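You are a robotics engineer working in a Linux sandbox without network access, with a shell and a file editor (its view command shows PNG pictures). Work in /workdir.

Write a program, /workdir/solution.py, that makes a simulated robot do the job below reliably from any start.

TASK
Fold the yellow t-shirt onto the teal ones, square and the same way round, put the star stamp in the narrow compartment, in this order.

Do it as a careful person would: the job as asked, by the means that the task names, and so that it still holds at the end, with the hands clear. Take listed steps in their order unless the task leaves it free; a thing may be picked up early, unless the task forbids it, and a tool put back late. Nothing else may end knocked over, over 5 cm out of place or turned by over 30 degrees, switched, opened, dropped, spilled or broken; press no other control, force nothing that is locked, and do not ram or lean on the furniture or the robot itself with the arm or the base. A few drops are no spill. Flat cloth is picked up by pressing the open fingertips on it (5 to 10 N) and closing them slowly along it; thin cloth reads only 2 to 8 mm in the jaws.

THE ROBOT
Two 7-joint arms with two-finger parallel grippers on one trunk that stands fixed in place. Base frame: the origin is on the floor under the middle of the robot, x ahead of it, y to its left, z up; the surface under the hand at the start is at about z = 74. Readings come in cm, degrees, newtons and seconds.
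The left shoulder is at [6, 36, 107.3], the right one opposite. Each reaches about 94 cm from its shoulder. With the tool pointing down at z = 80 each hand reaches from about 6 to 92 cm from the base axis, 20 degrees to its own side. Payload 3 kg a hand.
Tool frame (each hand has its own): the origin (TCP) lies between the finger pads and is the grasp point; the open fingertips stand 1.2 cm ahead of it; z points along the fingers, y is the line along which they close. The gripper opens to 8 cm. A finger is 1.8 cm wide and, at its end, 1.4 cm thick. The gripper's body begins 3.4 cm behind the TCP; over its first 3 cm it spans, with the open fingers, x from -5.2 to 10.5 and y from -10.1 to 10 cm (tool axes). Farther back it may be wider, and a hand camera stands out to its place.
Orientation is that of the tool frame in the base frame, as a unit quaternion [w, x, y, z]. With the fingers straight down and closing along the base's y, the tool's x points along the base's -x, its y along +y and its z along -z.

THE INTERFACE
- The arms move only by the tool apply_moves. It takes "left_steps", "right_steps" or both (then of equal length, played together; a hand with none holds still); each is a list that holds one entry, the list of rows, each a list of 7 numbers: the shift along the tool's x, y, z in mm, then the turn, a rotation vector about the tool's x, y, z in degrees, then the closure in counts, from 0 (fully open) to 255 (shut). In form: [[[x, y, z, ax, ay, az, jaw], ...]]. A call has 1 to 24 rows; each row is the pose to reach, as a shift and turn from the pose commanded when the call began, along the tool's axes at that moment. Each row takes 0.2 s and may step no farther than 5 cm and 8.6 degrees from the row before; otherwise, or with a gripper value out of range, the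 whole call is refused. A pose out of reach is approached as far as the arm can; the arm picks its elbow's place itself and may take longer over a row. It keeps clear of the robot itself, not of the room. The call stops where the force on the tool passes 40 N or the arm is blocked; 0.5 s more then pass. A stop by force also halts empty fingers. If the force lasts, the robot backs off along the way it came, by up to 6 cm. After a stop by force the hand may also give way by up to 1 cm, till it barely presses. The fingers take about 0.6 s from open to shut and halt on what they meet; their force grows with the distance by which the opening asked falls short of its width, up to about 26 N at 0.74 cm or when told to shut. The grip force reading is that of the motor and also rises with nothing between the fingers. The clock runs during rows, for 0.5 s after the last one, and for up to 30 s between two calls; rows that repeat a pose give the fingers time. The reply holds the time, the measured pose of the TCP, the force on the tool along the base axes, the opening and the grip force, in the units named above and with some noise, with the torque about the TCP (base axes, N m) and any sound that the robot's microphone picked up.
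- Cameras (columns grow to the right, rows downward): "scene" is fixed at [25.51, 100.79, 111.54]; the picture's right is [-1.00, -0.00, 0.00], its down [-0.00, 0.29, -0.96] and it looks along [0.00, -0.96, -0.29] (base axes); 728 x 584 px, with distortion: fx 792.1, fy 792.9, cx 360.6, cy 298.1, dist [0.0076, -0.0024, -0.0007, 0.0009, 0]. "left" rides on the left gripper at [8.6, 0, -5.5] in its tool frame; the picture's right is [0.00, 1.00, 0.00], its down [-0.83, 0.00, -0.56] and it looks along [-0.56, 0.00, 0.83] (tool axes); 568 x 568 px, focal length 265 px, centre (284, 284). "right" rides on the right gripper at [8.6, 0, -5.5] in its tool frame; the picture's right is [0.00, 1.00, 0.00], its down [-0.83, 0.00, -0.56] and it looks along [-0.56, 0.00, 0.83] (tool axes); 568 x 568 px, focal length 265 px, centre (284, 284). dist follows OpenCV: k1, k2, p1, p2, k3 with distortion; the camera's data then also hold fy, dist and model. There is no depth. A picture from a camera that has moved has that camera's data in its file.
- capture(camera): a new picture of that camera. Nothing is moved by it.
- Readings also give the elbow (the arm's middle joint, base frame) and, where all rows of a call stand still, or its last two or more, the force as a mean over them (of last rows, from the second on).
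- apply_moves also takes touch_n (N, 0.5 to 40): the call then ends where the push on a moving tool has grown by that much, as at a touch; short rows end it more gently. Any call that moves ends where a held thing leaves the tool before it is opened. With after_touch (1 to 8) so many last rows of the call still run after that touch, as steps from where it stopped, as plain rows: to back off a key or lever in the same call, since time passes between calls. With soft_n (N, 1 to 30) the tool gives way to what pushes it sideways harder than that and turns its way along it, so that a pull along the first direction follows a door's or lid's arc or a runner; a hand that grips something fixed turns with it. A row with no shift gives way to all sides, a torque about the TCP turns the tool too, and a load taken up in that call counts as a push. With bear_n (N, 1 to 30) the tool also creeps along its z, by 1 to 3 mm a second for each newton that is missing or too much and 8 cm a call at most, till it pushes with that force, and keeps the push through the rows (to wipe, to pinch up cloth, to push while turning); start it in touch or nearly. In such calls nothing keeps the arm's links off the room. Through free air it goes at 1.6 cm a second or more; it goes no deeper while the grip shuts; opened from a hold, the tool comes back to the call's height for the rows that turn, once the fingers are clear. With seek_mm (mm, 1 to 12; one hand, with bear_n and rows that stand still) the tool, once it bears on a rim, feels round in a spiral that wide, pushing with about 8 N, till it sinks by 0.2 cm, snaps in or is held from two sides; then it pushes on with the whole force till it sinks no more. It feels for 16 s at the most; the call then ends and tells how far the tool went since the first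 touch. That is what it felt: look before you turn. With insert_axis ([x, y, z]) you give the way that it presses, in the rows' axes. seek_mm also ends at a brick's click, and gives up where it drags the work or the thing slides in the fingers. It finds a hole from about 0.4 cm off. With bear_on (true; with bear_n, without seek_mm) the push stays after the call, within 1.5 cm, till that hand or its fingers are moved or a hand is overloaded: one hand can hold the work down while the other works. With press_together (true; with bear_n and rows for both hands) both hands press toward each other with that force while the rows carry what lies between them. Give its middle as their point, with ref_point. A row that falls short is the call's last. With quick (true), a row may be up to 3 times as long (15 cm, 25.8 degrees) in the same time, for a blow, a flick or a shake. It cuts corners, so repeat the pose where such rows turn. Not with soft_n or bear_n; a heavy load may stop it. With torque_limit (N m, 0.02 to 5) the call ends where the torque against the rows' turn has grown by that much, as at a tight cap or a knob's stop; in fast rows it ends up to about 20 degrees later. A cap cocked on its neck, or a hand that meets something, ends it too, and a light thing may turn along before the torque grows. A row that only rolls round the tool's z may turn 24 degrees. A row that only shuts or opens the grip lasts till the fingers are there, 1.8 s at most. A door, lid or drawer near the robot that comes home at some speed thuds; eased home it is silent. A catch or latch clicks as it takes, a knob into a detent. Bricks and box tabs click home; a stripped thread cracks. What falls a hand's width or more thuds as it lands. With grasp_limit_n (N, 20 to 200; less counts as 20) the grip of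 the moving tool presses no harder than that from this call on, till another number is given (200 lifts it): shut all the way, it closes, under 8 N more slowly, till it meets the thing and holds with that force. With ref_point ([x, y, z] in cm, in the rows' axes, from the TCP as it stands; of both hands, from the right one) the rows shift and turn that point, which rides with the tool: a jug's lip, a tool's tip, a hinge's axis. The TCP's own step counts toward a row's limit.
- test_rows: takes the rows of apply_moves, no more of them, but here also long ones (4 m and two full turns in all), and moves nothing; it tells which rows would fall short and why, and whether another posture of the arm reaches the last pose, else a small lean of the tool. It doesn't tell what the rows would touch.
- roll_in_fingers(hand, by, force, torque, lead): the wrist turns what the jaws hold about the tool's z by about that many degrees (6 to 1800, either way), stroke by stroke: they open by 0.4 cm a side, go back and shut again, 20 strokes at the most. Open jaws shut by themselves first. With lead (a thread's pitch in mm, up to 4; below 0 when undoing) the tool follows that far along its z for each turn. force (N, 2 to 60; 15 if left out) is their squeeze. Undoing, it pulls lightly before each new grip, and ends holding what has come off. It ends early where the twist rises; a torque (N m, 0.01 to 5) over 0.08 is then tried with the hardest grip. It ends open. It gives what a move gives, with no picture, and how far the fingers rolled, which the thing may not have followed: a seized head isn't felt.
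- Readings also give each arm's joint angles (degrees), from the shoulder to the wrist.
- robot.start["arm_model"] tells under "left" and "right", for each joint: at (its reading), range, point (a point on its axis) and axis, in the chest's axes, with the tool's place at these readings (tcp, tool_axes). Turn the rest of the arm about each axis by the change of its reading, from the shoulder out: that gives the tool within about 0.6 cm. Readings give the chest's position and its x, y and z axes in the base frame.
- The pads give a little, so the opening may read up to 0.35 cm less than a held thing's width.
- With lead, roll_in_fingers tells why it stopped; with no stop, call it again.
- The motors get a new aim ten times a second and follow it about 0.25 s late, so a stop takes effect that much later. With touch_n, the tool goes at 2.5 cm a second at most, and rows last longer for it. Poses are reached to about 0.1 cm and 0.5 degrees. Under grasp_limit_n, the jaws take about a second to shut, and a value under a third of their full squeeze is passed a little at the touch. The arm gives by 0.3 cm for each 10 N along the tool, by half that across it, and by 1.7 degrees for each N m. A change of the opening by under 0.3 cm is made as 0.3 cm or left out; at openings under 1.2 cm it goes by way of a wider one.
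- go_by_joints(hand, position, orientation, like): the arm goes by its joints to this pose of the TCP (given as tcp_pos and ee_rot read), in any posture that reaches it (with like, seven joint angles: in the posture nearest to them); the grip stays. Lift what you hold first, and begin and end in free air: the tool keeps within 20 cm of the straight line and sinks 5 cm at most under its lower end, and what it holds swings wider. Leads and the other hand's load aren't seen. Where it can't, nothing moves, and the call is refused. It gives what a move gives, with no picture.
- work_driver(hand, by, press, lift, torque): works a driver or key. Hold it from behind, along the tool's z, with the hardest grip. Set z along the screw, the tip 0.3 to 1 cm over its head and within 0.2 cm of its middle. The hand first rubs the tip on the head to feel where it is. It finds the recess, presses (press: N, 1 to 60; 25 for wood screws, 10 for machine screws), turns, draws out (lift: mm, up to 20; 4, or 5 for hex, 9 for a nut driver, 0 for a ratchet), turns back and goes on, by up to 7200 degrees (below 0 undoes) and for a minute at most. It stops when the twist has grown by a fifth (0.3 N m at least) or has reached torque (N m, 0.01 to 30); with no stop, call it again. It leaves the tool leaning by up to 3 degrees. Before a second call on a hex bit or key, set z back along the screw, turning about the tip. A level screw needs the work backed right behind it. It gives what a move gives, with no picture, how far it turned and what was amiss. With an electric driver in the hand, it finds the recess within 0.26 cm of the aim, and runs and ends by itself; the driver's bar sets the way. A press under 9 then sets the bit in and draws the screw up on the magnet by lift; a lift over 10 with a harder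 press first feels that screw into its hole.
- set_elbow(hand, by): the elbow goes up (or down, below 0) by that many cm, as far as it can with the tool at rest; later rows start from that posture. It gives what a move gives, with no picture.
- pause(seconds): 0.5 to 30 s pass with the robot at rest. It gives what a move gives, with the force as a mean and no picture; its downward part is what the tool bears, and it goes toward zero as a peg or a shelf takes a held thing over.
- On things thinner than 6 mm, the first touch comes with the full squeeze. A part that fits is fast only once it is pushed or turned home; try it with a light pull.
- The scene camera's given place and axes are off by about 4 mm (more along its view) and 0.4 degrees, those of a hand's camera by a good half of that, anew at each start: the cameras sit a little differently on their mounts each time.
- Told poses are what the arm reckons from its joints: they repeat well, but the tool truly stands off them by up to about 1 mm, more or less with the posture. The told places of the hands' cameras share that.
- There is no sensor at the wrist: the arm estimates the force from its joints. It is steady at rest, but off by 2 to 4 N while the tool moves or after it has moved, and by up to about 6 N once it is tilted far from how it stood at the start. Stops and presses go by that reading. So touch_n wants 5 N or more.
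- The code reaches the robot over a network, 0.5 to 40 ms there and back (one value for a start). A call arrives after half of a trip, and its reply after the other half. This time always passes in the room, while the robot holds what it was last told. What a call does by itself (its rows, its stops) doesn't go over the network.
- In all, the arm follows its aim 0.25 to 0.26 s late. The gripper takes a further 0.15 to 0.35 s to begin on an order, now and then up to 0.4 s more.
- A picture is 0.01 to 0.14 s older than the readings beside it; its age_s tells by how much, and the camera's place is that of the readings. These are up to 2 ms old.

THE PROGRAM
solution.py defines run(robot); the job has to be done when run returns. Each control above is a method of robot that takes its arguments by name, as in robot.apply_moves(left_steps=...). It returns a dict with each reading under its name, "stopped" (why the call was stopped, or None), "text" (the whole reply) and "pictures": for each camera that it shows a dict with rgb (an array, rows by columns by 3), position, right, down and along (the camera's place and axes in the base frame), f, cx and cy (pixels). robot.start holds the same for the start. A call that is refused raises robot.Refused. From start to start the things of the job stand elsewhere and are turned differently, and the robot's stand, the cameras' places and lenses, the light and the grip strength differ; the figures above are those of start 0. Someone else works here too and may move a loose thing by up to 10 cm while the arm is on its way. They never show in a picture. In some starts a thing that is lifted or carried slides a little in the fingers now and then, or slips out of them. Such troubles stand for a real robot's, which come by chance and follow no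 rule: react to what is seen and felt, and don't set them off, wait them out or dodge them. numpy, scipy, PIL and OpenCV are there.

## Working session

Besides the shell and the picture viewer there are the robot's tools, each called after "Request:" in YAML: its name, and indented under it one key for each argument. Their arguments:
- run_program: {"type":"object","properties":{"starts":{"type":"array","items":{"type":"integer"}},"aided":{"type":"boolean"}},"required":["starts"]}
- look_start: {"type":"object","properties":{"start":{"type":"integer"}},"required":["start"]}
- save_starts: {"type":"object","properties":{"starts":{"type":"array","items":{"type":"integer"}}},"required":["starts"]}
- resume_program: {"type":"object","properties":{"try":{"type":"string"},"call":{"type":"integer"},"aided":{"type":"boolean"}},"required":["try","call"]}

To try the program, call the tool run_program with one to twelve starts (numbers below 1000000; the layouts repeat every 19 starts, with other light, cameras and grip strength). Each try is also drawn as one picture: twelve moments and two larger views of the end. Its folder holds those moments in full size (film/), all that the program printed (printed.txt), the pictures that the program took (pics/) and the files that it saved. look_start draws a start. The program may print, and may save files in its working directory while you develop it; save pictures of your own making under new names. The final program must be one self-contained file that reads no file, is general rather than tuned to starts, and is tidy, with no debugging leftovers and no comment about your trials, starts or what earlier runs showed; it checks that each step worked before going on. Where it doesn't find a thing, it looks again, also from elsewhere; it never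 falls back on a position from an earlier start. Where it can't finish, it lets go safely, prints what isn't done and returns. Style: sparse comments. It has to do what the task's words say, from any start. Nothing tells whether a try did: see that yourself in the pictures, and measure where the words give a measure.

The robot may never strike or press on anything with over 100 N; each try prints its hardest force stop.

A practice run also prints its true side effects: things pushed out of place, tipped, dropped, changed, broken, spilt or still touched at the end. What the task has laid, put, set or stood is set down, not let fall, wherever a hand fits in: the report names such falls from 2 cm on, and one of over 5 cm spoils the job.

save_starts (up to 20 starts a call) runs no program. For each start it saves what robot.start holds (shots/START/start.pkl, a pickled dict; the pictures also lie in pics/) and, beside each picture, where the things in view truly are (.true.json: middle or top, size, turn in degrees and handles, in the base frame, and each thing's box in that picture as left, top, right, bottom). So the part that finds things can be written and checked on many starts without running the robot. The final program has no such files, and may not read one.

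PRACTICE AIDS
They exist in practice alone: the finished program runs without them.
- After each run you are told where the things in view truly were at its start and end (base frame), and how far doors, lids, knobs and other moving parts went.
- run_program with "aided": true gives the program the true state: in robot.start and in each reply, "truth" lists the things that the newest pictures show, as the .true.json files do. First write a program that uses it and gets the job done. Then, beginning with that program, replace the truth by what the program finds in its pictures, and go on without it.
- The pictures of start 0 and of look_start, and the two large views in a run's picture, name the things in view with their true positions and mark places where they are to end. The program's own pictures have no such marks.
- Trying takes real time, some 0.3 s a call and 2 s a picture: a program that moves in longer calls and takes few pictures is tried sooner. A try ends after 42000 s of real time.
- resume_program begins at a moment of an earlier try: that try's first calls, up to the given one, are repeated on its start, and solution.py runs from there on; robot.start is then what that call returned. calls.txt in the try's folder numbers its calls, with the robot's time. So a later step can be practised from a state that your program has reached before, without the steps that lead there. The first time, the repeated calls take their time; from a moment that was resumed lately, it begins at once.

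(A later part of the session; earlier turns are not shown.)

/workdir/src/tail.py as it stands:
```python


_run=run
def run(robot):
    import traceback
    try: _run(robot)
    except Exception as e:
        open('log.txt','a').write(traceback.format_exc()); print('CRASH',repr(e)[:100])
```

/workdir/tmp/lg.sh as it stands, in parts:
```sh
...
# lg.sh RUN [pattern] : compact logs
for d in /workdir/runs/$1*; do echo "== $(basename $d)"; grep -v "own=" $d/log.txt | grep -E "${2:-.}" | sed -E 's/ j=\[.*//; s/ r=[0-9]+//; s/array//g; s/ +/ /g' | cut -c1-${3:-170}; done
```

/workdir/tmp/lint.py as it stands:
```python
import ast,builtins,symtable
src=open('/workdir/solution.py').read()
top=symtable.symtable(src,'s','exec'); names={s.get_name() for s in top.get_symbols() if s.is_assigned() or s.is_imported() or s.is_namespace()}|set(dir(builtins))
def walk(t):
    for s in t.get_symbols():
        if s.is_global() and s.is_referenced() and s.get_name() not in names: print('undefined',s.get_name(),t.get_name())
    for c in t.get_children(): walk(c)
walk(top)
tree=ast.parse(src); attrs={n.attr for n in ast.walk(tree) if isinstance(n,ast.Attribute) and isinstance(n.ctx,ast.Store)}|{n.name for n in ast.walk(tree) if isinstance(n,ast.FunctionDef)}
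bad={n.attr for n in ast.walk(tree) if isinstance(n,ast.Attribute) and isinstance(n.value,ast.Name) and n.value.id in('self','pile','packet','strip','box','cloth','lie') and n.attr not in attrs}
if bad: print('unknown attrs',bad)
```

View /workdir/tmp/t.png

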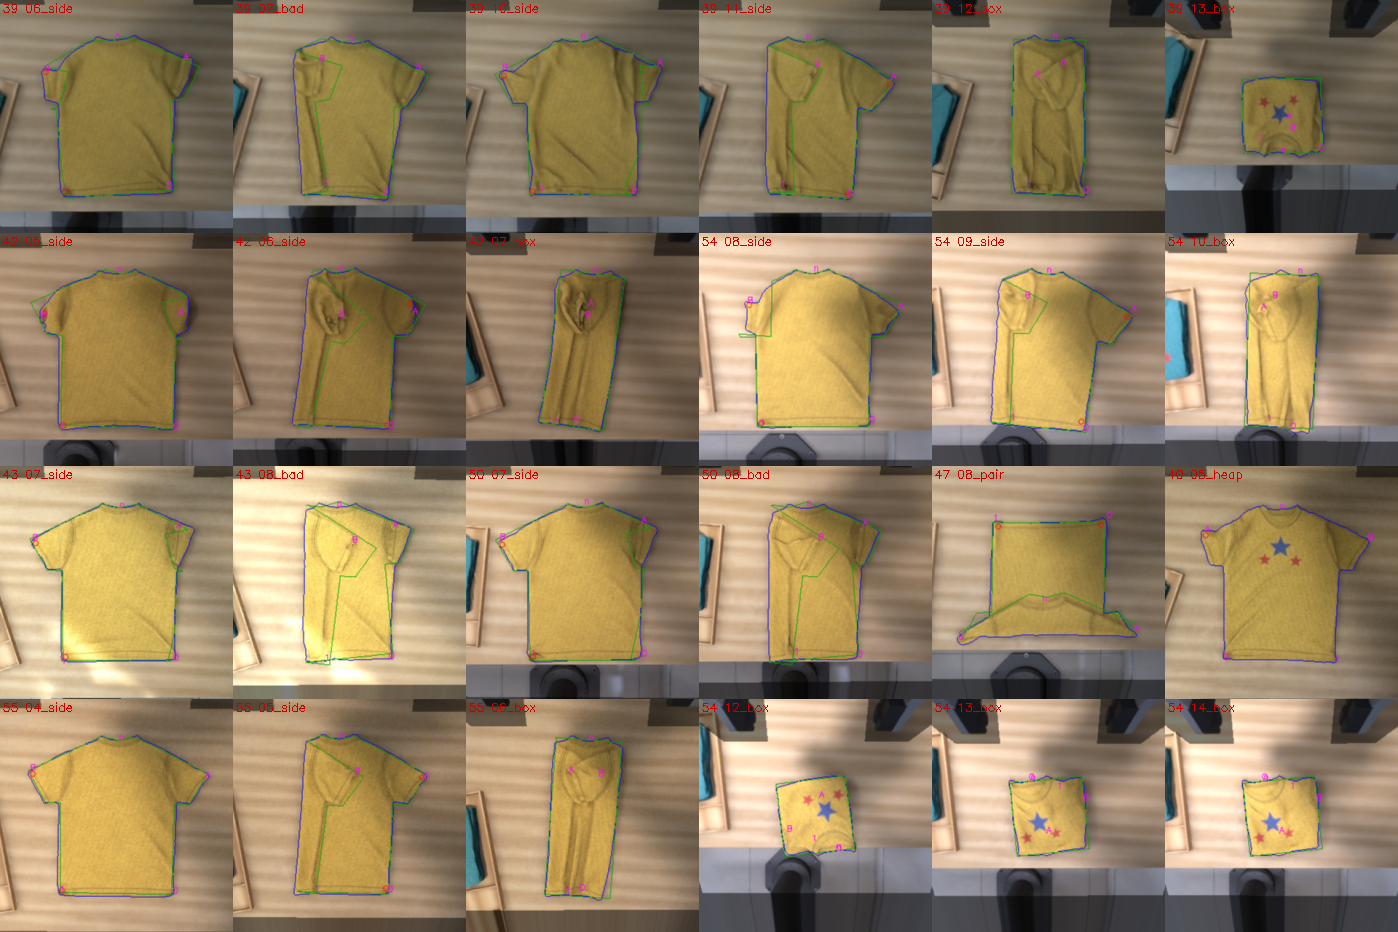

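```bash
cd /workdir && for s in 39 40 47 50; do grep -v own= runs/028_start$s/log.txt | grep -B1 -A1 STOP | sed -E 's/ j=\[.*//; s/ r=[0-9]+//; s/ c=[0-9]+//; s/ +/ /g' | cut -c1-125 | head -8; done; echo; grep -v own= runs/028_start42/log.txt | grep -B4 -m1 SHORT | cut -c1-520; grep -v own= runs/028_start55/log.txt | grep -A6 -m1 "== place" | cut -c1-150; grep -h mismatch runs/028_*/log.txt | awk '{print int($3)}' | sort -n | uniq -c | awk '{printf "%s:%s ",$2,$1}'
```

```text
[touch right z=75.24 f=4.4] t=189.5
[STOP stopped in row 9 (right hand): the force on the tool passed its limit at 49 N (the readings are from after the] t=191.7
[pinched] t=191.7 L=[65.8,-6.3,75.5] 0.35 R=[36.3,-42.0,75.2] 0.32
[touch right z=75.22 f=0.5] t=82.1
[STOP stopped in row 4 (right hand): the force on the tool passed its limit at 47 N (the readings are from after the] t=83.7
[pinched] t=83.7 L=[59.9,46.0,96.0] 7.98 R=[37.8,-5.0,75.2] 3.0
--
[touch right z=75.54 f=1.8] t=260.5
[STOP stopped in row 10 (right hand): the force on the tool passed its limit at 48 N (the readings are from after th] t=265.3
[pinched] t=265.3 L=[60.2,45.8,96.1] 8.0 R=[28.8,-16.4,75.4] 0.21
--
[touch right z=75.21 f=1.0] t=84.9
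[STOP stopped in row 6 (right hand): the force on the tool passed its limit at 40 N (the readings are from after the] t=87.2
[pinched] t=87.2 L=[60.1,46.0,95.9] 7.95 R=[44.6,11.1,75.2] 1.29
--
[touch right z=75.47 f=0.7] t=140.8
[STOP stopped in row 5 (left hand): the force on the tool passed its limit at 40 N (the readings are from after the ] t=142.4
[pinched] t=142.4 L=[42.8,11.5,75.2] 2.54 R=[71.6,-23.5,75.5] 2.15
[touch right z=75.25 f=0.7] t=81.2
[STOP stopped in row 4 (right hand): the force on the tool passed its limit at 40 N (the readings are from after the] t=82.8
[pinched] t=82.8 L=[60.0,45.9,96.0] 7.98 R=[38.6,11.2,75.2] 2.97
--
[touch right z=75.50 f=2.1] t=336.9
[STOP stopped in row 10 (right hand): the force on the tool passed its limit at 48 N (the readings are from after th] t=339.4
[pinched] t=339.4 L=[38.0,0.0,75.7] 0.56 R=[38.9,-21.1,75.5] 0.28

   (hover mismatch 0.1)
[touch left z=75.85 f=1.6] t=280.6 c=121 r=1870
[touch right z=75.61 f=3.1] t=282.8 c=122 r=1895
[pinched] t=285.3 c=123 r=1930 L=[70.5,-11.6,75.8] 0.36 R=[75.6,-24.7,75.6] 0.31 j=[25,70,18,-35][1,55,10,-91]
[SHORT ['left','right'] [array([ 54.,-17., 90.]),array([ 58.,-30., 90.])] left hand out of reach,approached as far as the arm can: row 3 (row 3: the arm would meet the other arm; short by 2.2 cm and 2.0 degrees)] t=287.2 c=124 r=1956
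[== place_stamp] t=340.9 c=144 r=2515
   compartment [32.91 18.54] 10.9 contrast 19.1
[TROUBLE Trouble the stamp is not in view] t=399.3 c=187 r=2576 L=[51.1,14.2,88.0] 8.0 R=[60.0,-46.0,95.9] 8.0 j=[46,11,-20,-144][-12,8,2,-10]
[== place_stamp] t=403.1 c=191 r=2580
   compartment [32.91 18.54] 10.9 contrast 19.0
[TROUBLE Trouble the stamp is not in view] t=474.5 c=239 r=2652 L=[45.0,-0.1,94.0] 8.0 R=[60.0,-46.0,95.9] 8.0 j=[118,35,-79,-77][-12,8,2,-11]
[upright left [118.4,34.6,-78.7,127.3,43.6,53.9,-77.0] -> [43.1,7.6,-0.4,130.1,0.4,42.1,-47.3]] t=481.1 c=244 r=2658
0:56 2:1 5:1 6:1 16:3 17:9 
```

```bash
cd /workdir && wc -l src/*.py && cat build.sh && cat src/base.py
```

```text
  205 src/act.py
  199 src/base.py
   63 src/dbg.py
  320 src/fold.py
   40 src/job.py
  314 src/see.py
  106 src/shape.py
  124 src/stamp.py
   79 src/stamp_see.py
    8 src/tail.py
 1458 total
#!/bin/bash
# dev build: ./build.sh main.py
cd /workdir; cat $(for m in base see shape stamp_see act fold stamp job; do [ -f src/$m.py ] && echo src/$m.py; done) src/dbg.py $1 src/tail.py > solution.py; python3 tmp/lint.py
"""Spread and fold the yellow t-shirt, lay it on the teal pile, then put the stamp in the narrow compartment."""
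import math
from collections import namedtuple

import cv2
import numpy as np
from scipy import ndimage, optimize
from scipy.spatial.transform import Rotation as Rot

HANDS = ("left", "right")
OTHER = {"left": "right", "right": "left"}
SIDE = {"left": 1.0, "right": -1.0}
UP = np.array([0.0, 0.0, 1.0])
TOOL_LENGTH, WRIST_OFFSET, ARM_FOLDED, ARM_SPAN = 20.7, 8.8, 23.0, 70.5
TIP = 1.4
HAND_BOX = np.array([[x, y, z] for x in (-5.2, 10.5) for y in (-10.1, 10.1) for z in (-3.4, -9.0)])

# yaw: where the hand's camera looks, in degrees; tilt: how far and which way the fingers lean from straight down
Pose = namedtuple("Pose", "p yaw tilt gap", defaults=(None,) * 4)


class Trouble(Exception):
    """A step did not work and has to be tried anew."""


def unit(v):
    v = np.asarray(v, float)
    return v / (np.linalg.norm(v) + 1e-12)


def heading(deg):
    return np.array([math.cos(math.radians(deg)), math.sin(math.radians(deg))])


def bearing(v):
    return math.degrees(math.atan2(v[1], v[0]))


def wrap(deg):
    return (deg + 180.0) % 360.0 - 180.0


def left_of(v):
    return np.array([-v[1], v[0]])


def at(xy, z):
    return np.array([xy[0], xy[1], z], float)


def tool_axes(yaw, tilt):
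    lean = Rot.from_rotvec([tilt[1], -tilt[0], 0.0], degrees=True)
    return (lean * Rot.from_euler("z", yaw, degrees=True)).as_matrix() @ np.diag([-1.0, 1.0, -1.0])


def angle_between(a, b):
    return math.degrees(math.acos(np.clip((np.trace(a.T @ b) - 1) / 2, -1, 1)))


class Arms:
    """Moves both hands through poses given in the base frame."""

    def __init__(self, robot):
        self.robot = robot
        self.state = dict(robot.start)
        chest = np.array(robot.start["chest position"], float)
        self.shoulder = {h: chest + robot.start["arm_model"][h]["point"][0] for h in HANDS}
        self.aim_gap = {h: self.gap(h) for h in HANDS}
        self.turn = {h: 0.0 for h in HANDS}

    def note(self, reply):
        self.state.update(reply)
        return reply

    def pos(self, h):
        return np.array(self.state[h + "_tcp_pos"], float)

    def axes(self, h):
        w, x, y, z = self.state[h + "_ee_rot"]
        return Rot.from_quat([x, y, z, w]).as_matrix()

    def gap(self, h):
        return self.state[h + "_finger_gap"]

    def pose(self, h):
        axes = self.axes(h)
        tilt = unit(axes[:2, 2]) * math.degrees(math.acos(np.clip(-axes[2, 2], -1, 1)))
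        flat = axes.T @ tool_axes(0.0, tilt)
        yaw = math.degrees(math.atan2(flat[1, 0], flat[0, 0]))
        return Pose(self.pos(h), self.turn[h] + wrap(yaw - self.turn[h]), tilt, self.aim_gap[h])

    def azimuth(self, h, p):
        return bearing(np.asarray(p)[:2] - self.shoulder[h][:2])

    def stretch(self, h, p, tilt):
        """How far the wrist is from the shoulder in this pose."""
        size = np.linalg.norm(tilt)
        z = at(unit(tilt) * math.sin(math.radians(size)), -math.cos(math.radians(size)))
        v = p - TOOL_LENGTH * z - self.shoulder[h]
        along = v @ z
        return math.hypot(along, np.linalg.norm(v - along * z) - WRIST_OFFSET)

    def reaches(self, h, p, tilt):
        return ARM_FOLDED <= self.stretch(h, p, tilt) <= ARM_SPAN

    def lean_to_reach(self, h, p, tilt):
        way = heading(self.azimuth(h, p)) * (1 if self.stretch(h, p, tilt) > ARM_FOLDED else -1)
        for extra in np.arange(0.0, 62.0, 0.5):
            if self.reaches(h, p, tilt + extra * way):
                break
        return tilt + extra * way

    def wrist_allows(self, h, p, yaw):
        return -195 <= SIDE[h] * (yaw - self.azimuth(h, p)) <= 108

    def move(self, step=4.6, hold=0, ease=False, **kw):
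        """Go through each hand's poses (fields left out stay as they are); other arguments go to apply_moves."""
        ways = {h: kw.pop(h) for h in HANDS if h in kw}
        ways = {h: w if isinstance(w, list) else [w] for h, w in ways.items()}
        legs = max(len(w) for w in ways.values())
        dense = {h: self._trace(h, w + [Pose()] * (legs - len(w))) for h, w in ways.items()}
        cost = np.max([[max(np.linalg.norm(b[0].p - a[0].p) / step, angle_between(a[1], b[1]) / 7.0, 1e-4)
                        for a, b in zip(d, d[1:])] for d in dense.values()], axis=0)
        run = np.r_[0.0, np.cumsum(cost)]
        if ease:
            pace = np.clip(np.sqrt(np.minimum(run + 0.25, run[-1] - run + 0.08)[1:] / 2.5), 0.1, 1.0)
            run = np.r_[0.0, np.cumsum(cost / pace)]
        stops = [0, len(cost)] if ease else range(0, len(cost) + 1, len(cost) // legs)
        marks = []
        for a, b in zip(stops, stops[1:]):
            n = max(1, math.ceil(run[b] - run[a] - 0.02))
            marks += list(np.interp(np.linspace(run[a], run[b], n + 1)[1:], run, np.arange(len(run))))
        marks += marks[-1:] * hold
        rows = {h: [self._between(d, m) for m in marks] for h, d in dense.items()}
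        size = math.ceil(len(marks) / math.ceil(len(marks) / 24))
        for i in range(0, len(marks), size):
            stopped = self._play({h: r[i:i + size] for h, r in rows.items()}, kw)
            if stopped:
                if "as much as was asked" not in stopped: log(self, "STOP " + stopped[:110], False)  #DBG
                return stopped
        return None

    def go(self, **kw):
        stopped = self.move(**kw)
        if stopped:
            raise Trouble(stopped)

    def _trace(self, h, way):
        a = self.pose(h)
        poses = [a]
        for goal in way:
            b = Pose(*(old if new is None else np.asarray(new, float) for old, new in zip(a, goal)))
            for k in np.linspace(0, 1, 21)[1:]:
                p, yaw, tilt, gap = (u + (v - u) * k for u, v in zip(a, b))
                poses.append(Pose(p, yaw, self.lean_to_reach(h, p, tilt), gap))
            a = b
        return [(q, tool_axes(q.yaw, q.tilt)) for q in poses]

    @staticmethod
    def _between(dense, mark):
        i = min(int(mark), len(dense) - 2)
        return Pose(*(u + (v - u) * (mark - i) for u, v in zip(dense[i][0], dense[i + 1][0])))

    def _play(self, rows, options):
        steps = {}
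        for h, poses in rows.items():
            p0, back = self.pos(h), self.axes(h).T
            steps[h + "_steps"] = [[[*(back @ (q.p - p0) * 10).tolist(),
                                     *Rot.from_matrix(back @ tool_axes(q.yaw, q.tilt)).as_rotvec(degrees=True).tolist(),
                                     round(255 * (1 - float(np.clip(q.gap, 0, 8)) / 8))] for q in poses]]
        reply = self.note(self.robot.apply_moves(**steps, **options))
        for h, poses in rows.items():
            self.turn[h] = float(poses[len(poses) // 2].yaw)
            self.turn[h] = self.pose(h).yaw
            self.aim_gap[h] = float(poses[-1].gap)
        short = [h for h, poses in rows.items() if np.linalg.norm(self.pos(h) - poses[-1].p) > 1.5
                 or angle_between(self.axes(h), tool_axes(poses[-1].yaw, poses[-1].tilt)) > 10]
        if short and not reply["stopped"]: log(self, f"SHORT {short} {[rows[h][-1].p.round() for h in short]} " + " | ".join(l for l in reply["text"].splitlines() if "row" in l)[:600], False)  #DBG
        return reply["stopped"] or (f"the {short[0]} arm fell short" if short else None)

    def upright(self, hands=HANDS):
        """Bring an arm whose elbow has swung aside back into its plain posture."""
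        for h in hands:
            joints, pose = self.state[h + "_joint angles"], self.pose(h)
            if abs(joints[2]) > 30:
                out = SIDE[h] * self.azimuth(h, pose.p)
                like = [-out, 0, 0, joints[3], 0, 60, SIDE[h] * pose.yaw - out]
                try:
                    self.note(self.robot.go_by_joints(hand=h, position=pose.p.tolist(), orientation=self.state[h + "_ee_rot"], like=like))
                except self.robot.Refused:
                    self.note(self.robot.set_elbow(hand=h, by=25))
                log(self, f"upright {h} {joints} -> {self.state[h + '_joint angles']}", False)  #DBG

    def wait(self, seconds):
        self.note(self.robot.pause(seconds=seconds))

    def picture(self, camera):
        pic = self.note(self.robot.capture(camera=camera))["pictures"][camera]
        return {k: np.asarray(v) for k, v in pic.items()} | {"gap": self.state.get(camera + "_finger_gap", 8)}
```

```bash
cd /workdir && cat src/see.py src/shape.py
```

```text
CELL = 0.2
MAP_X, MAP_Y = (12.0, 112.0), (-88.0, 80.0)


def project(pic, points):
    d = np.asarray(points, float) - pic["position"]
    z = np.maximum(d @ pic["along"], 1e-3)
    return np.stack([pic["cx"] + pic["f"] * (d @ pic["right"]) / z, pic["cy"] + pic["f"] * (d @ pic["down"]) / z], -1)


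def ray(pic, uv):
    uv = np.asarray(uv, float)
    return (pic["along"] + (uv[..., :1] - pic["cx"]) / pic["f"] * pic["right"]
            + (uv[..., 1:] - pic["cy"]) / pic["f"] * pic["down"])


def on_plane(pic, uv, z):
    d = ray(pic, uv)
    return pic["position"] + d * (z - pic["position"][2]) / d[..., 2:]


def sample(image, uv, outside=0):
    """Values of a one-channel image at (column, row) places."""
    uv = np.asarray(uv, float)
    return ndimage.map_coordinates(image, [uv[..., 1], uv[..., 0]], order=1, cval=outside)


def chroma(rgb, blur=0.8):
    """Log ratios red/green and green/blue, which shadows hardly change."""
    im = np.log(cv2.GaussianBlur(rgb.astype(np.float32), (0, 0), blur) + 6)
    return im[..., 0] - im[..., 1], im[..., 1] - im[..., 2]


def yellowness(rgb):
    """High for the shirt and low for wood; where red is overexposed, its usual share stands in."""
    rg, gb = chroma(rgb)
    clipped = np.clip((cv2.GaussianBlur(rgb[..., 0], (0, 0), 0.8) - 225.0) / 20, 0, 1)
    usual = np.median(np.r_[rg[(rg > 0) & (clipped == 0)], 0.0])
    return gb - 1.5 * np.maximum(rg, np.maximum(0.08, clipped * (usual - 0.03)))


def unhidden(pic):
    """The part of a hand camera's picture that the hand leaves free."""
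    h, w = pic["rgb"].shape[:2]
    if pic.get("gap", 8) < 7.5:
        return np.repeat(np.arange(h)[:, None] < 0.59 * h, w, 1).astype(np.uint8)
    free = np.array([[0, 0], [1, 0], [1, .76], [.79, .6], [.65, .6], [.65, .76], [.73, .83],
                     [.27, .83], [.35, .76], [.35, .6], [.21, .6], [0, .76]]) * [w, h]
    return cv2.fillPoly(np.zeros((h, w), np.uint8), [free.astype(np.int32)], 1)


def disc(radius):
    return cv2.getStructuringElement(cv2.MORPH_ELLIPSE, (2 * int(round(radius)) + 1,) * 2)


def largest(mask):
    n, labels, stats, _ = cv2.connectedComponentsWithStats(mask.astype(np.uint8))
    if n < 2:
        return np.zeros(mask.shape, np.uint8)
    return (labels == 1 + np.argmax(stats[1:, cv2.CC_STAT_AREA])).astype(np.uint8)


def yellow_mask(rgb, valid):
    """The largest yellow patch, cut halfway between its own colour and that of its surroundings."""
    y = yellowness(rgb)
    valid = valid > 0
    lit = valid & (rgb.max(-1) > 25)
    if lit.sum() < 500:
        return np.zeros(y.shape, np.uint8)
    top = np.percentile(y[lit], 99.6)
    seed = largest(cv2.morphologyEx(((y > max(top - 0.2, 0.22)) & lit).astype(np.uint8), cv2.MORPH_OPEN, disc(2)))
    if seed.sum() < 150:
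        return np.zeros(y.shape, np.uint8)
    inside = np.median(y[seed > 0])
    ring = (cv2.dilate(seed, disc(25)) > 0) & valid & (y < inside - 0.2)
    outside = np.median(y[ring]) if ring.sum() > 50 else inside - 0.4
    mask = ((y > outside + 0.45 * (inside - outside)) & valid).astype(np.uint8)
    mask = cv2.morphologyEx(cv2.morphologyEx(mask, cv2.MORPH_CLOSE, disc(2)), cv2.MORPH_OPEN, disc(1))
    return ndimage.binary_fill_holes(largest(mask)).astype(np.uint8)


def to_map(xy):
    xy = np.asarray(xy, float)
    return np.stack([(MAP_Y[1] - xy[..., 1]) / CELL, (MAP_X[1] - xy[..., 0]) / CELL], -1)


def from_map(uv):
    uv = np.asarray(uv, float)
    return np.stack([MAP_X[1] - uv[..., 1] * CELL, MAP_Y[1] - uv[..., 0] * CELL], -1)


def plan_view(pic, z):
    """The picture as seen from straight above on the level z (up is away from the robot), and where it is known."""
    cols, rows = np.meshgrid(np.arange(round((MAP_Y[1] - MAP_Y[0]) / CELL)), np.arange(round((MAP_X[1] - MAP_X[0]) / CELL)))
    xy = from_map(np.stack([cols, rows], -1))
    uv = project(pic, np.dstack([xy, np.full(cols.shape, z)])).astype(np.float32)
    return (cv2.remap(pic["rgb"], uv[..., 0], uv[..., 1], cv2.INTER_LINEAR, borderMode=cv2.BORDER_REPLICATE),
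            cv2.remap(unhidden(pic), uv[..., 0], uv[..., 1], cv2.INTER_NEAREST))


def outline_of(points, spacing=0.25):
    """Evenly spaced points round a polygon, anticlockwise."""
    if np.sum(points[:, 0] * np.roll(points[:, 1], -1) - points[:, 1] * np.roll(points[:, 0], -1)) < 0:
        points = points[::-1]
    points = np.vstack([points, points[:1]])
    run = np.r_[0, np.cumsum(np.linalg.norm(np.diff(points, axis=0), axis=1))]
    even = np.arange(0, run[-1], spacing)
    return np.stack([np.interp(even, run, points[:, k]) for k in (0, 1)], -1)


def outline(mask):
    contour = max(cv2.findContours(mask, cv2.RETR_EXTERNAL, cv2.CHAIN_APPROX_NONE)[0], key=len)[:, 0]
    return outline_of(ndimage.gaussian_filter1d(from_map(contour), 1.2, axis=0, mode="wrap"))


Corner = namedtuple("Corner", "p inward angle")


def corners(points, arm=10, blunt=135):
    """The outward corners of an outline."""
    back, ahead = np.roll(points, arm, 0) - points, np.roll(points, -arm, 0) - points
    angle = np.degrees(np.arctan2(ahead[:, 0] * back[:, 1] - ahead[:, 1] * back[:, 0], np.sum(ahead * back, 1))) % 360
    sharp = (angle == ndimage.minimum_filter1d(angle, arm + 1, mode="wrap")) & (angle < blunt)
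    return [Corner(points[i], unit(unit(back[i]) + unit(ahead[i])), angle[i]) for i in np.flatnonzero(sharp)]


class Cloth:
    """The yellow shirt as one picture shows it, lying on the level z."""

    def __init__(self, pic, z):
        self.pic = pic  #DBG
        self.z = z
        self.rgb, self.known = plan_view(pic, z)
        self.mask = yellow_mask(self.rgb, self.known)
        self.area = self.mask.sum() * CELL ** 2
        self.found = self.area > 60
        if self.found:
            self.edge = outline(self.mask)
            self.centre = from_map(np.argwhere(self.mask).mean(0)[::-1])
            self.corners = corners(self.edge)
            self.whole = (cv2.dilate(self.mask, disc(2)) > self.known).sum() < 30
            self.depth = (cv2.distanceTransform(self.mask, cv2.DIST_L2, 5)
                          - cv2.distanceTransform(1 - self.mask, cv2.DIST_L2, 5)) * CELL

    def inside(self, xy):
        """How far points lie inside the outline (below 0: outside)."""
        return sample(self.depth, to_map(np.atleast_2d(xy)), -20.0)

    def has_moved(self, pic):
        """Whether a later picture shows cloth well outside this outline, or none well inside it."""
        now = Cloth(pic, self.z)
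        wrong = (now.known > 0) & np.where(now.mask > 0, self.depth < -1.8, self.depth > 1.8)
        log_wrong(wrong.sum() * CELL ** 2)  #DBG
        return wrong.sum() * CELL ** 2 > 14


class Box:
    """A rectangle on the table."""

    def __init__(self, centre, turn, size):
        self.size = np.array(size)
        self.put(centre, turn)

    def put(self, centre, turn):
        self.centre, self.turn = np.array(centre), wrap(turn)
        self.axes = np.array([heading(turn), heading(turn + 90)])

    def local(self, xy):
        return (xy - self.centre) @ self.axes.T

    def place(self, own):
        return self.centre + np.asarray(own, float) @ self.axes

    def outside(self, xy):
        return np.max(np.abs(self.local(xy)) - self.size / 2, axis=-1)


class Outline(Box):
    """The rectangle that an outline keeps to, with its first axis near `way`."""

    def __init__(self, edge, way):
        centre, size, turn = cv2.minAreaRect(edge.astype(np.float32))
        quarters = round((bearing(way) - turn) / 90)
        guess = [*centre, turn + 90 * quarters, *(size[::-1] if quarters % 2 else size)]
        v = optimize.least_squares(lambda v: Box(v[:2], v[2], v[3:]).outside(edge), guess, loss="soft_l1", f_scale=0.2).x
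        super().__init__(v[:2], v[2], v[3:])
        self.bulge, self.dent = self.outside(edge).max(), -self.outside(edge).min()
        self.own = self.local(edge)

    def end(self, sign, band=6.5):
        """How far the outline reaches along the first axis, near its middle."""
        return sign * np.max(sign * self.own[np.abs(self.own[:, 1]) < band, 0])

    def end_at(self, sign, across):
        """How far the outline reaches along the first axis, this far to the left of its middle."""
        off = np.where(sign * self.own[:, 0] > 0, np.abs(self.own[:, 1] - across), np.inf)
        return float(np.median(self.own[off < off.min() + 0.9, 0]))

    @property
    def length(self):
        return self.end(1) - self.end(-1)


def patches(mask, least):
    """The middles and areas of the patches of a mask, largest first."""
    _, _, stats, middles = cv2.connectedComponentsWithStats(mask.astype(np.uint8))
    order = 1 + np.argsort(-stats[1:, cv2.CC_STAT_AREA])
    return [(middles[i], stats[i, cv2.CC_STAT_AREA]) for i in order if stats[i, cv2.CC_STAT_AREA] >= least]


def teal_mask(rgb, valid):
    rg, _ = chroma(rgb)
    seed = largest(cv2.morphologyEx(((rg < -0.3) & (valid > 0)).astype(np.uint8), cv2.MORPH_OPEN, disc(3)))
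    if seed.sum() < 300:
        return np.zeros(rg.shape, np.uint8)
    mask = (rg < (np.median(rg[seed > 0]) + 0.15) / 2) & (valid > 0)
    return ndimage.binary_fill_holes(largest(cv2.morphologyEx(mask.astype(np.uint8), cv2.MORPH_OPEN, disc(1)))).astype(np.uint8)


def stars(rgb, mask):
    """The red and the blue patches printed on a shirt."""
    rg, gb = chroma(rgb)
    inner = cv2.erode(mask, disc(3)) > 0
    if not inner.any():
        return [], []
    red = inner & (rg > max(np.median(rg[inner]), 0) + 0.4)
    blue = inner & (gb < min(np.median(gb[inner]), 0) - 0.3)
    return patches(red, 25), patches(blue, 40)


def meeting_point(pics, places):
    """The point nearest to the lines of sight through these places."""
    planes = [np.eye(3) - np.outer(*[unit(ray(pic, uv))] * 2) for pic, uv in zip(pics, places)]
    return np.linalg.solve(sum(planes), sum(m @ pic["position"] for m, pic in zip(planes, pics)))


def star_places(pic, z):
    """Where the blue, the left red and the right red star of the top teal shirt lie, or None."""
    red, blue = stars(pic["rgb"], teal_mask(pic["rgb"], np.ones(pic["rgb"].shape[:2])))
    if len(red) < 2 or not blue:
        return None
    middle, *pair = on_plane(pic, [blue[0][0], red[0][0], red[1][0]], z)[:, :2]
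    return np.array([middle, *sorted(pair, key=lambda p: -left_of(2 * middle - sum(pair)) @ p)])


def find_pile(pics):
    """The top teal shirt as a box that points to its collar, and its height, from two pictures."""
    marks = [stars(pic["rgb"], teal_mask(pic["rgb"], unhidden(pic))) for pic in pics]
    if not all(len(red) >= 2 and blue for red, blue in marks):
        return None
    middle = meeting_point(pics, [blue[0][0] for _, blue in marks])
    rgb, known = plan_view(pics[-1], middle[2] - 0.5)
    mask = teal_mask(rgb, known)
    if not mask.any() or (cv2.dilate(mask, disc(2)) > known).any():
        return None
    places = star_places(pics[-1], middle[2])
    pile = Outline(outline(mask), places[0] - places[1:].mean(0))
    pile.top, pile.marks = middle[2], pile.local(places)
    return pile


def table_limits(pic, z):
    """x of the table's near edge and y of its right edge, where the wood ends; None for one that is not in view."""
    rgb, known = plan_view(pic, z)
    rg, gb = chroma(rgb, 1.5)
    warm = np.where((known > 0) & (cv2.dilate(yellow_mask(rgb, known), disc(5)) == 0), rg + gb, np.nan)

    def end_of_wood(strip):
        profile = np.array([np.nanmedian(line) if np.isfinite(line).sum() > 30 else np.nan for line in strip])
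        drop = np.nan_to_num(np.array([profile[i - 12:i - 2].mean() - profile[i + 2:i + 12].mean()
                                       for i in range(12, len(profile) - 12)]))
        i = int(np.argmax(drop))
        steep = np.nan_to_num(profile[i + 4:i + 19] - profile[i + 6:i + 21])
        return i + 5 + int(np.argmax(steep)) if drop[i] > 0.12 else None

    (c0, r0), (c1, r1) = to_map([[55, -10], [14, -50]]).astype(int)
    row = end_of_wood(warm[r0:r1, c0:c1])
    near = None if row is None else float(from_map([0, r0 + row])[0])
    (c0, r0), (c1, r1) = to_map([[90, -45], [42, -87]]).astype(int)
    col = end_of_wood(warm[r0:r1, c0:c1].T)
    return near, None if col is None else float(from_map([c0 + col, 0])[1])


def lowest_point(pics, top):
    """The lowest tip of the shirt that hangs from `top`, carved out of its silhouettes."""
    span = np.arange(-15, 15.1, 0.4)
    heights = np.arange(top[2] - 62, top[2] - 6, 0.4)
    grid = np.stack(np.meshgrid(top[0] + span, top[1] + span, heights, indexing="ij"), -1)
    miss, seen = np.zeros(grid.shape[:3]), np.zeros(grid.shape[:3])
    for pic in pics:
        free = unhidden(pic)
        mask = yellow_mask(pic["rgb"], np.ones_like(free))
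        if not mask.any():
            continue
        uv = project(pic, grid)
        visible = sample(np.maximum(free, mask).astype(np.float32), uv) > 0.5
        away = sample(cv2.distanceTransform(1 - mask, cv2.DIST_L2, 5), uv) * ((grid - pic["position"]) @ pic["along"]) / pic["f"]
        miss = np.maximum(miss, np.where(visible, away, 0))
        seen += visible
    solid = largest_volume((miss < 0.2) & (seen >= 2))
    if solid is None:
        return None
    floor = np.flatnonzero(solid.any((0, 1)))[0]
    slab = solid[:, :, floor:floor + 4]
    labels, _ = ndimage.label(slab, np.ones((3, 3, 3)))
    tip = np.bincount(labels[:, :, 0][slab[:, :, 0]]).argmax()
    return at(grid[:, :, floor:floor + 4][labels == tip].mean(0), heights[floor])


def largest_volume(solid):
    labels, n = ndimage.label(solid, np.ones((3, 3, 3)))
    return labels == 1 + np.bincount(labels[solid])[1:].argmax() if n else None


# Half the outline of a t-shirt as (along, across), from the middle of the hem to the back of the neck.
HALF_SHIRT = np.array([[0, 0], [0, 15.3], [24.6, 15.6], [24.8, 19.8], [33.3, 24.6], [38, 15], [43, 4.8], [42, 0]])
HEM, SLEEVE, NECK = HALF_SHIRT[1], HALF_SHIRT[4], HALF_SHIRT[6]
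KEY_POINTS = [point * [1, side] for point in (HEM, SLEEVE) for side in (1, -1)]
BEND = 1.0


class Pattern:
    """The flat shirt's outline, its corners and the distance from it."""

    def __init__(self, half):
        mask = np.zeros((700, 800), np.uint8)
        self.polygon = np.vstack([half, half[-2:0:-1] * [1, -1]])
        cv2.fillPoly(mask, [np.round(self.pixel(self.polygon)).astype(np.int32)], 1)
        self.depth = (cv2.distanceTransform(mask, cv2.DIST_L2, 5) - cv2.distanceTransform(1 - mask, cv2.DIST_L2, 5)) / 10
        ends = zip(self.polygon, np.roll(self.polygon, -1, 0))
        self.edge = np.vstack([np.linspace(a, b, max(1, round(np.linalg.norm(b - a) / 1.2)), endpoint=False) for a, b in ends])
        self.corners = corners(outline_of(self.polygon[::-1]))

    @staticmethod
    def pixel(points):
        return points[..., ::-1] * 10 + [400, 130]

    def inside(self, points):
        pixel = self.pixel(points)
        held = np.clip(pixel, 0, [799, 699])
        return sample(self.depth, held) - np.linalg.norm(pixel - held, axis=-1) / 10


PATTERN = Pattern(HALF_SHIRT)


class Lie:
    """How the shirt lies: the middle of its hem, its heading, and one straight crease beyond which it is turned over."""

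    def __init__(self, cloth, values):
        self.values = np.asarray(values, float)
        self.origin, self.axes = self.values[:2], np.array([heading(values[2]), heading(values[2] + 90)])
        self.normal, self.offset = heading(values[3]), values[4] + heading(values[3]) @ cloth.centre
        self.cloth = cloth

    def beyond(self, xy):
        return xy @ self.normal - self.offset

    def mirrored(self, xy):
        return xy - (2 * self.beyond(xy) + BEND)[..., None] * self.normal

    def place(self, points):
        """Where points of the pattern lie."""
        xy = self.origin + np.asarray(points, float) @ self.axes
        return np.where((self.beyond(xy) > -BEND / 2)[..., None], self.mirrored(xy), xy)

    def layers(self, xy):
        """How far places lie inside the part before the crease and inside the part beyond it."""
        return [PATTERN.inside((q - self.origin) @ self.axes.T) for q in (xy, self.mirrored(xy))]

    def misfit(self):
        edge = self.cloth.edge[::4]
        return np.r_[np.minimum(np.maximum(*self.layers(edge)), -self.beyond(edge)),
                     np.minimum(self.cloth.inside(self.place(PATTERN.edge)), 0)]

    @property
    def error(self):
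        return float(np.sqrt(np.mean(np.minimum(self.misfit() ** 2, 16))))

    @property
    def turned_over(self):
        """How far the body of the shirt reaches beyond the crease."""
        body = PATTERN.polygon[np.abs(PATTERN.polygon[:, 1]) < HEM[1] + 1]
        return float(np.max(self.beyond(self.origin + body @ self.axes)))

    @property
    def is_flat(self):
        return self.error < 1.0 and self.turned_over < 2.5

    def crease_at(self, along):
        """How far to the left of the shirt's middle the crease runs."""
        return -self.beyond(self.origin + along * self.axes[0]) / (self.normal @ self.axes[1] + 1e-9)

    def other_way(self):
        """The same lie, with the part beyond the crease taken as the one that stayed."""
        x, y, turn, normal, offset = self.values
        return Lie(self.cloth, [*self.mirrored(self.origin), wrap(2 * normal + 180 - turn), normal, offset])


def fit_lie(cloth):
    """The lie that explains the outline best."""
    hull = cv2.approxPolyDP(cv2.convexHull(cloth.edge.astype(np.float32)), 0.8, True)[:, 0]
    creases = [(0.0, 100.0)]
    for a, b in sorted(zip(hull, np.roll(hull, -1, 0)), key=lambda e: -np.linalg.norm(e[1] - e[0]))[:5]:
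        normal = unit(left_of(b - a))
        normal *= np.sign(normal @ (a - cloth.centre))
        creases.append((bearing(normal), normal @ (a - cloth.centre)))
    guesses = []
    for seen in cloth.corners:
        for own in PATTERN.corners:
            turn = bearing(seen.inward) - bearing(own.inward)
            origin = seen.p - own.p @ [heading(turn), heading(turn + 90)]
            guesses += [Lie(cloth, [*origin, turn, *crease]) for crease in creases]
    fits = [optimize.least_squares(lambda v: Lie(cloth, v).misfit(), guess.values, loss="soft_l1", f_scale=0.5,
                                   x_scale=[1, 1, 3, 3, 1], diff_step=1e-3, max_nfev=25).x
            for guess in sorted(guesses, key=lambda lie: lie.error)[:14]]
    best = min((Lie(cloth, v) for v in fits), key=lambda lie: lie.error, default=None)
    return best.other_way() if best and best.beyond(best.origin + NECK[0] / 2 * best.axes[0]) > 0 else best
```

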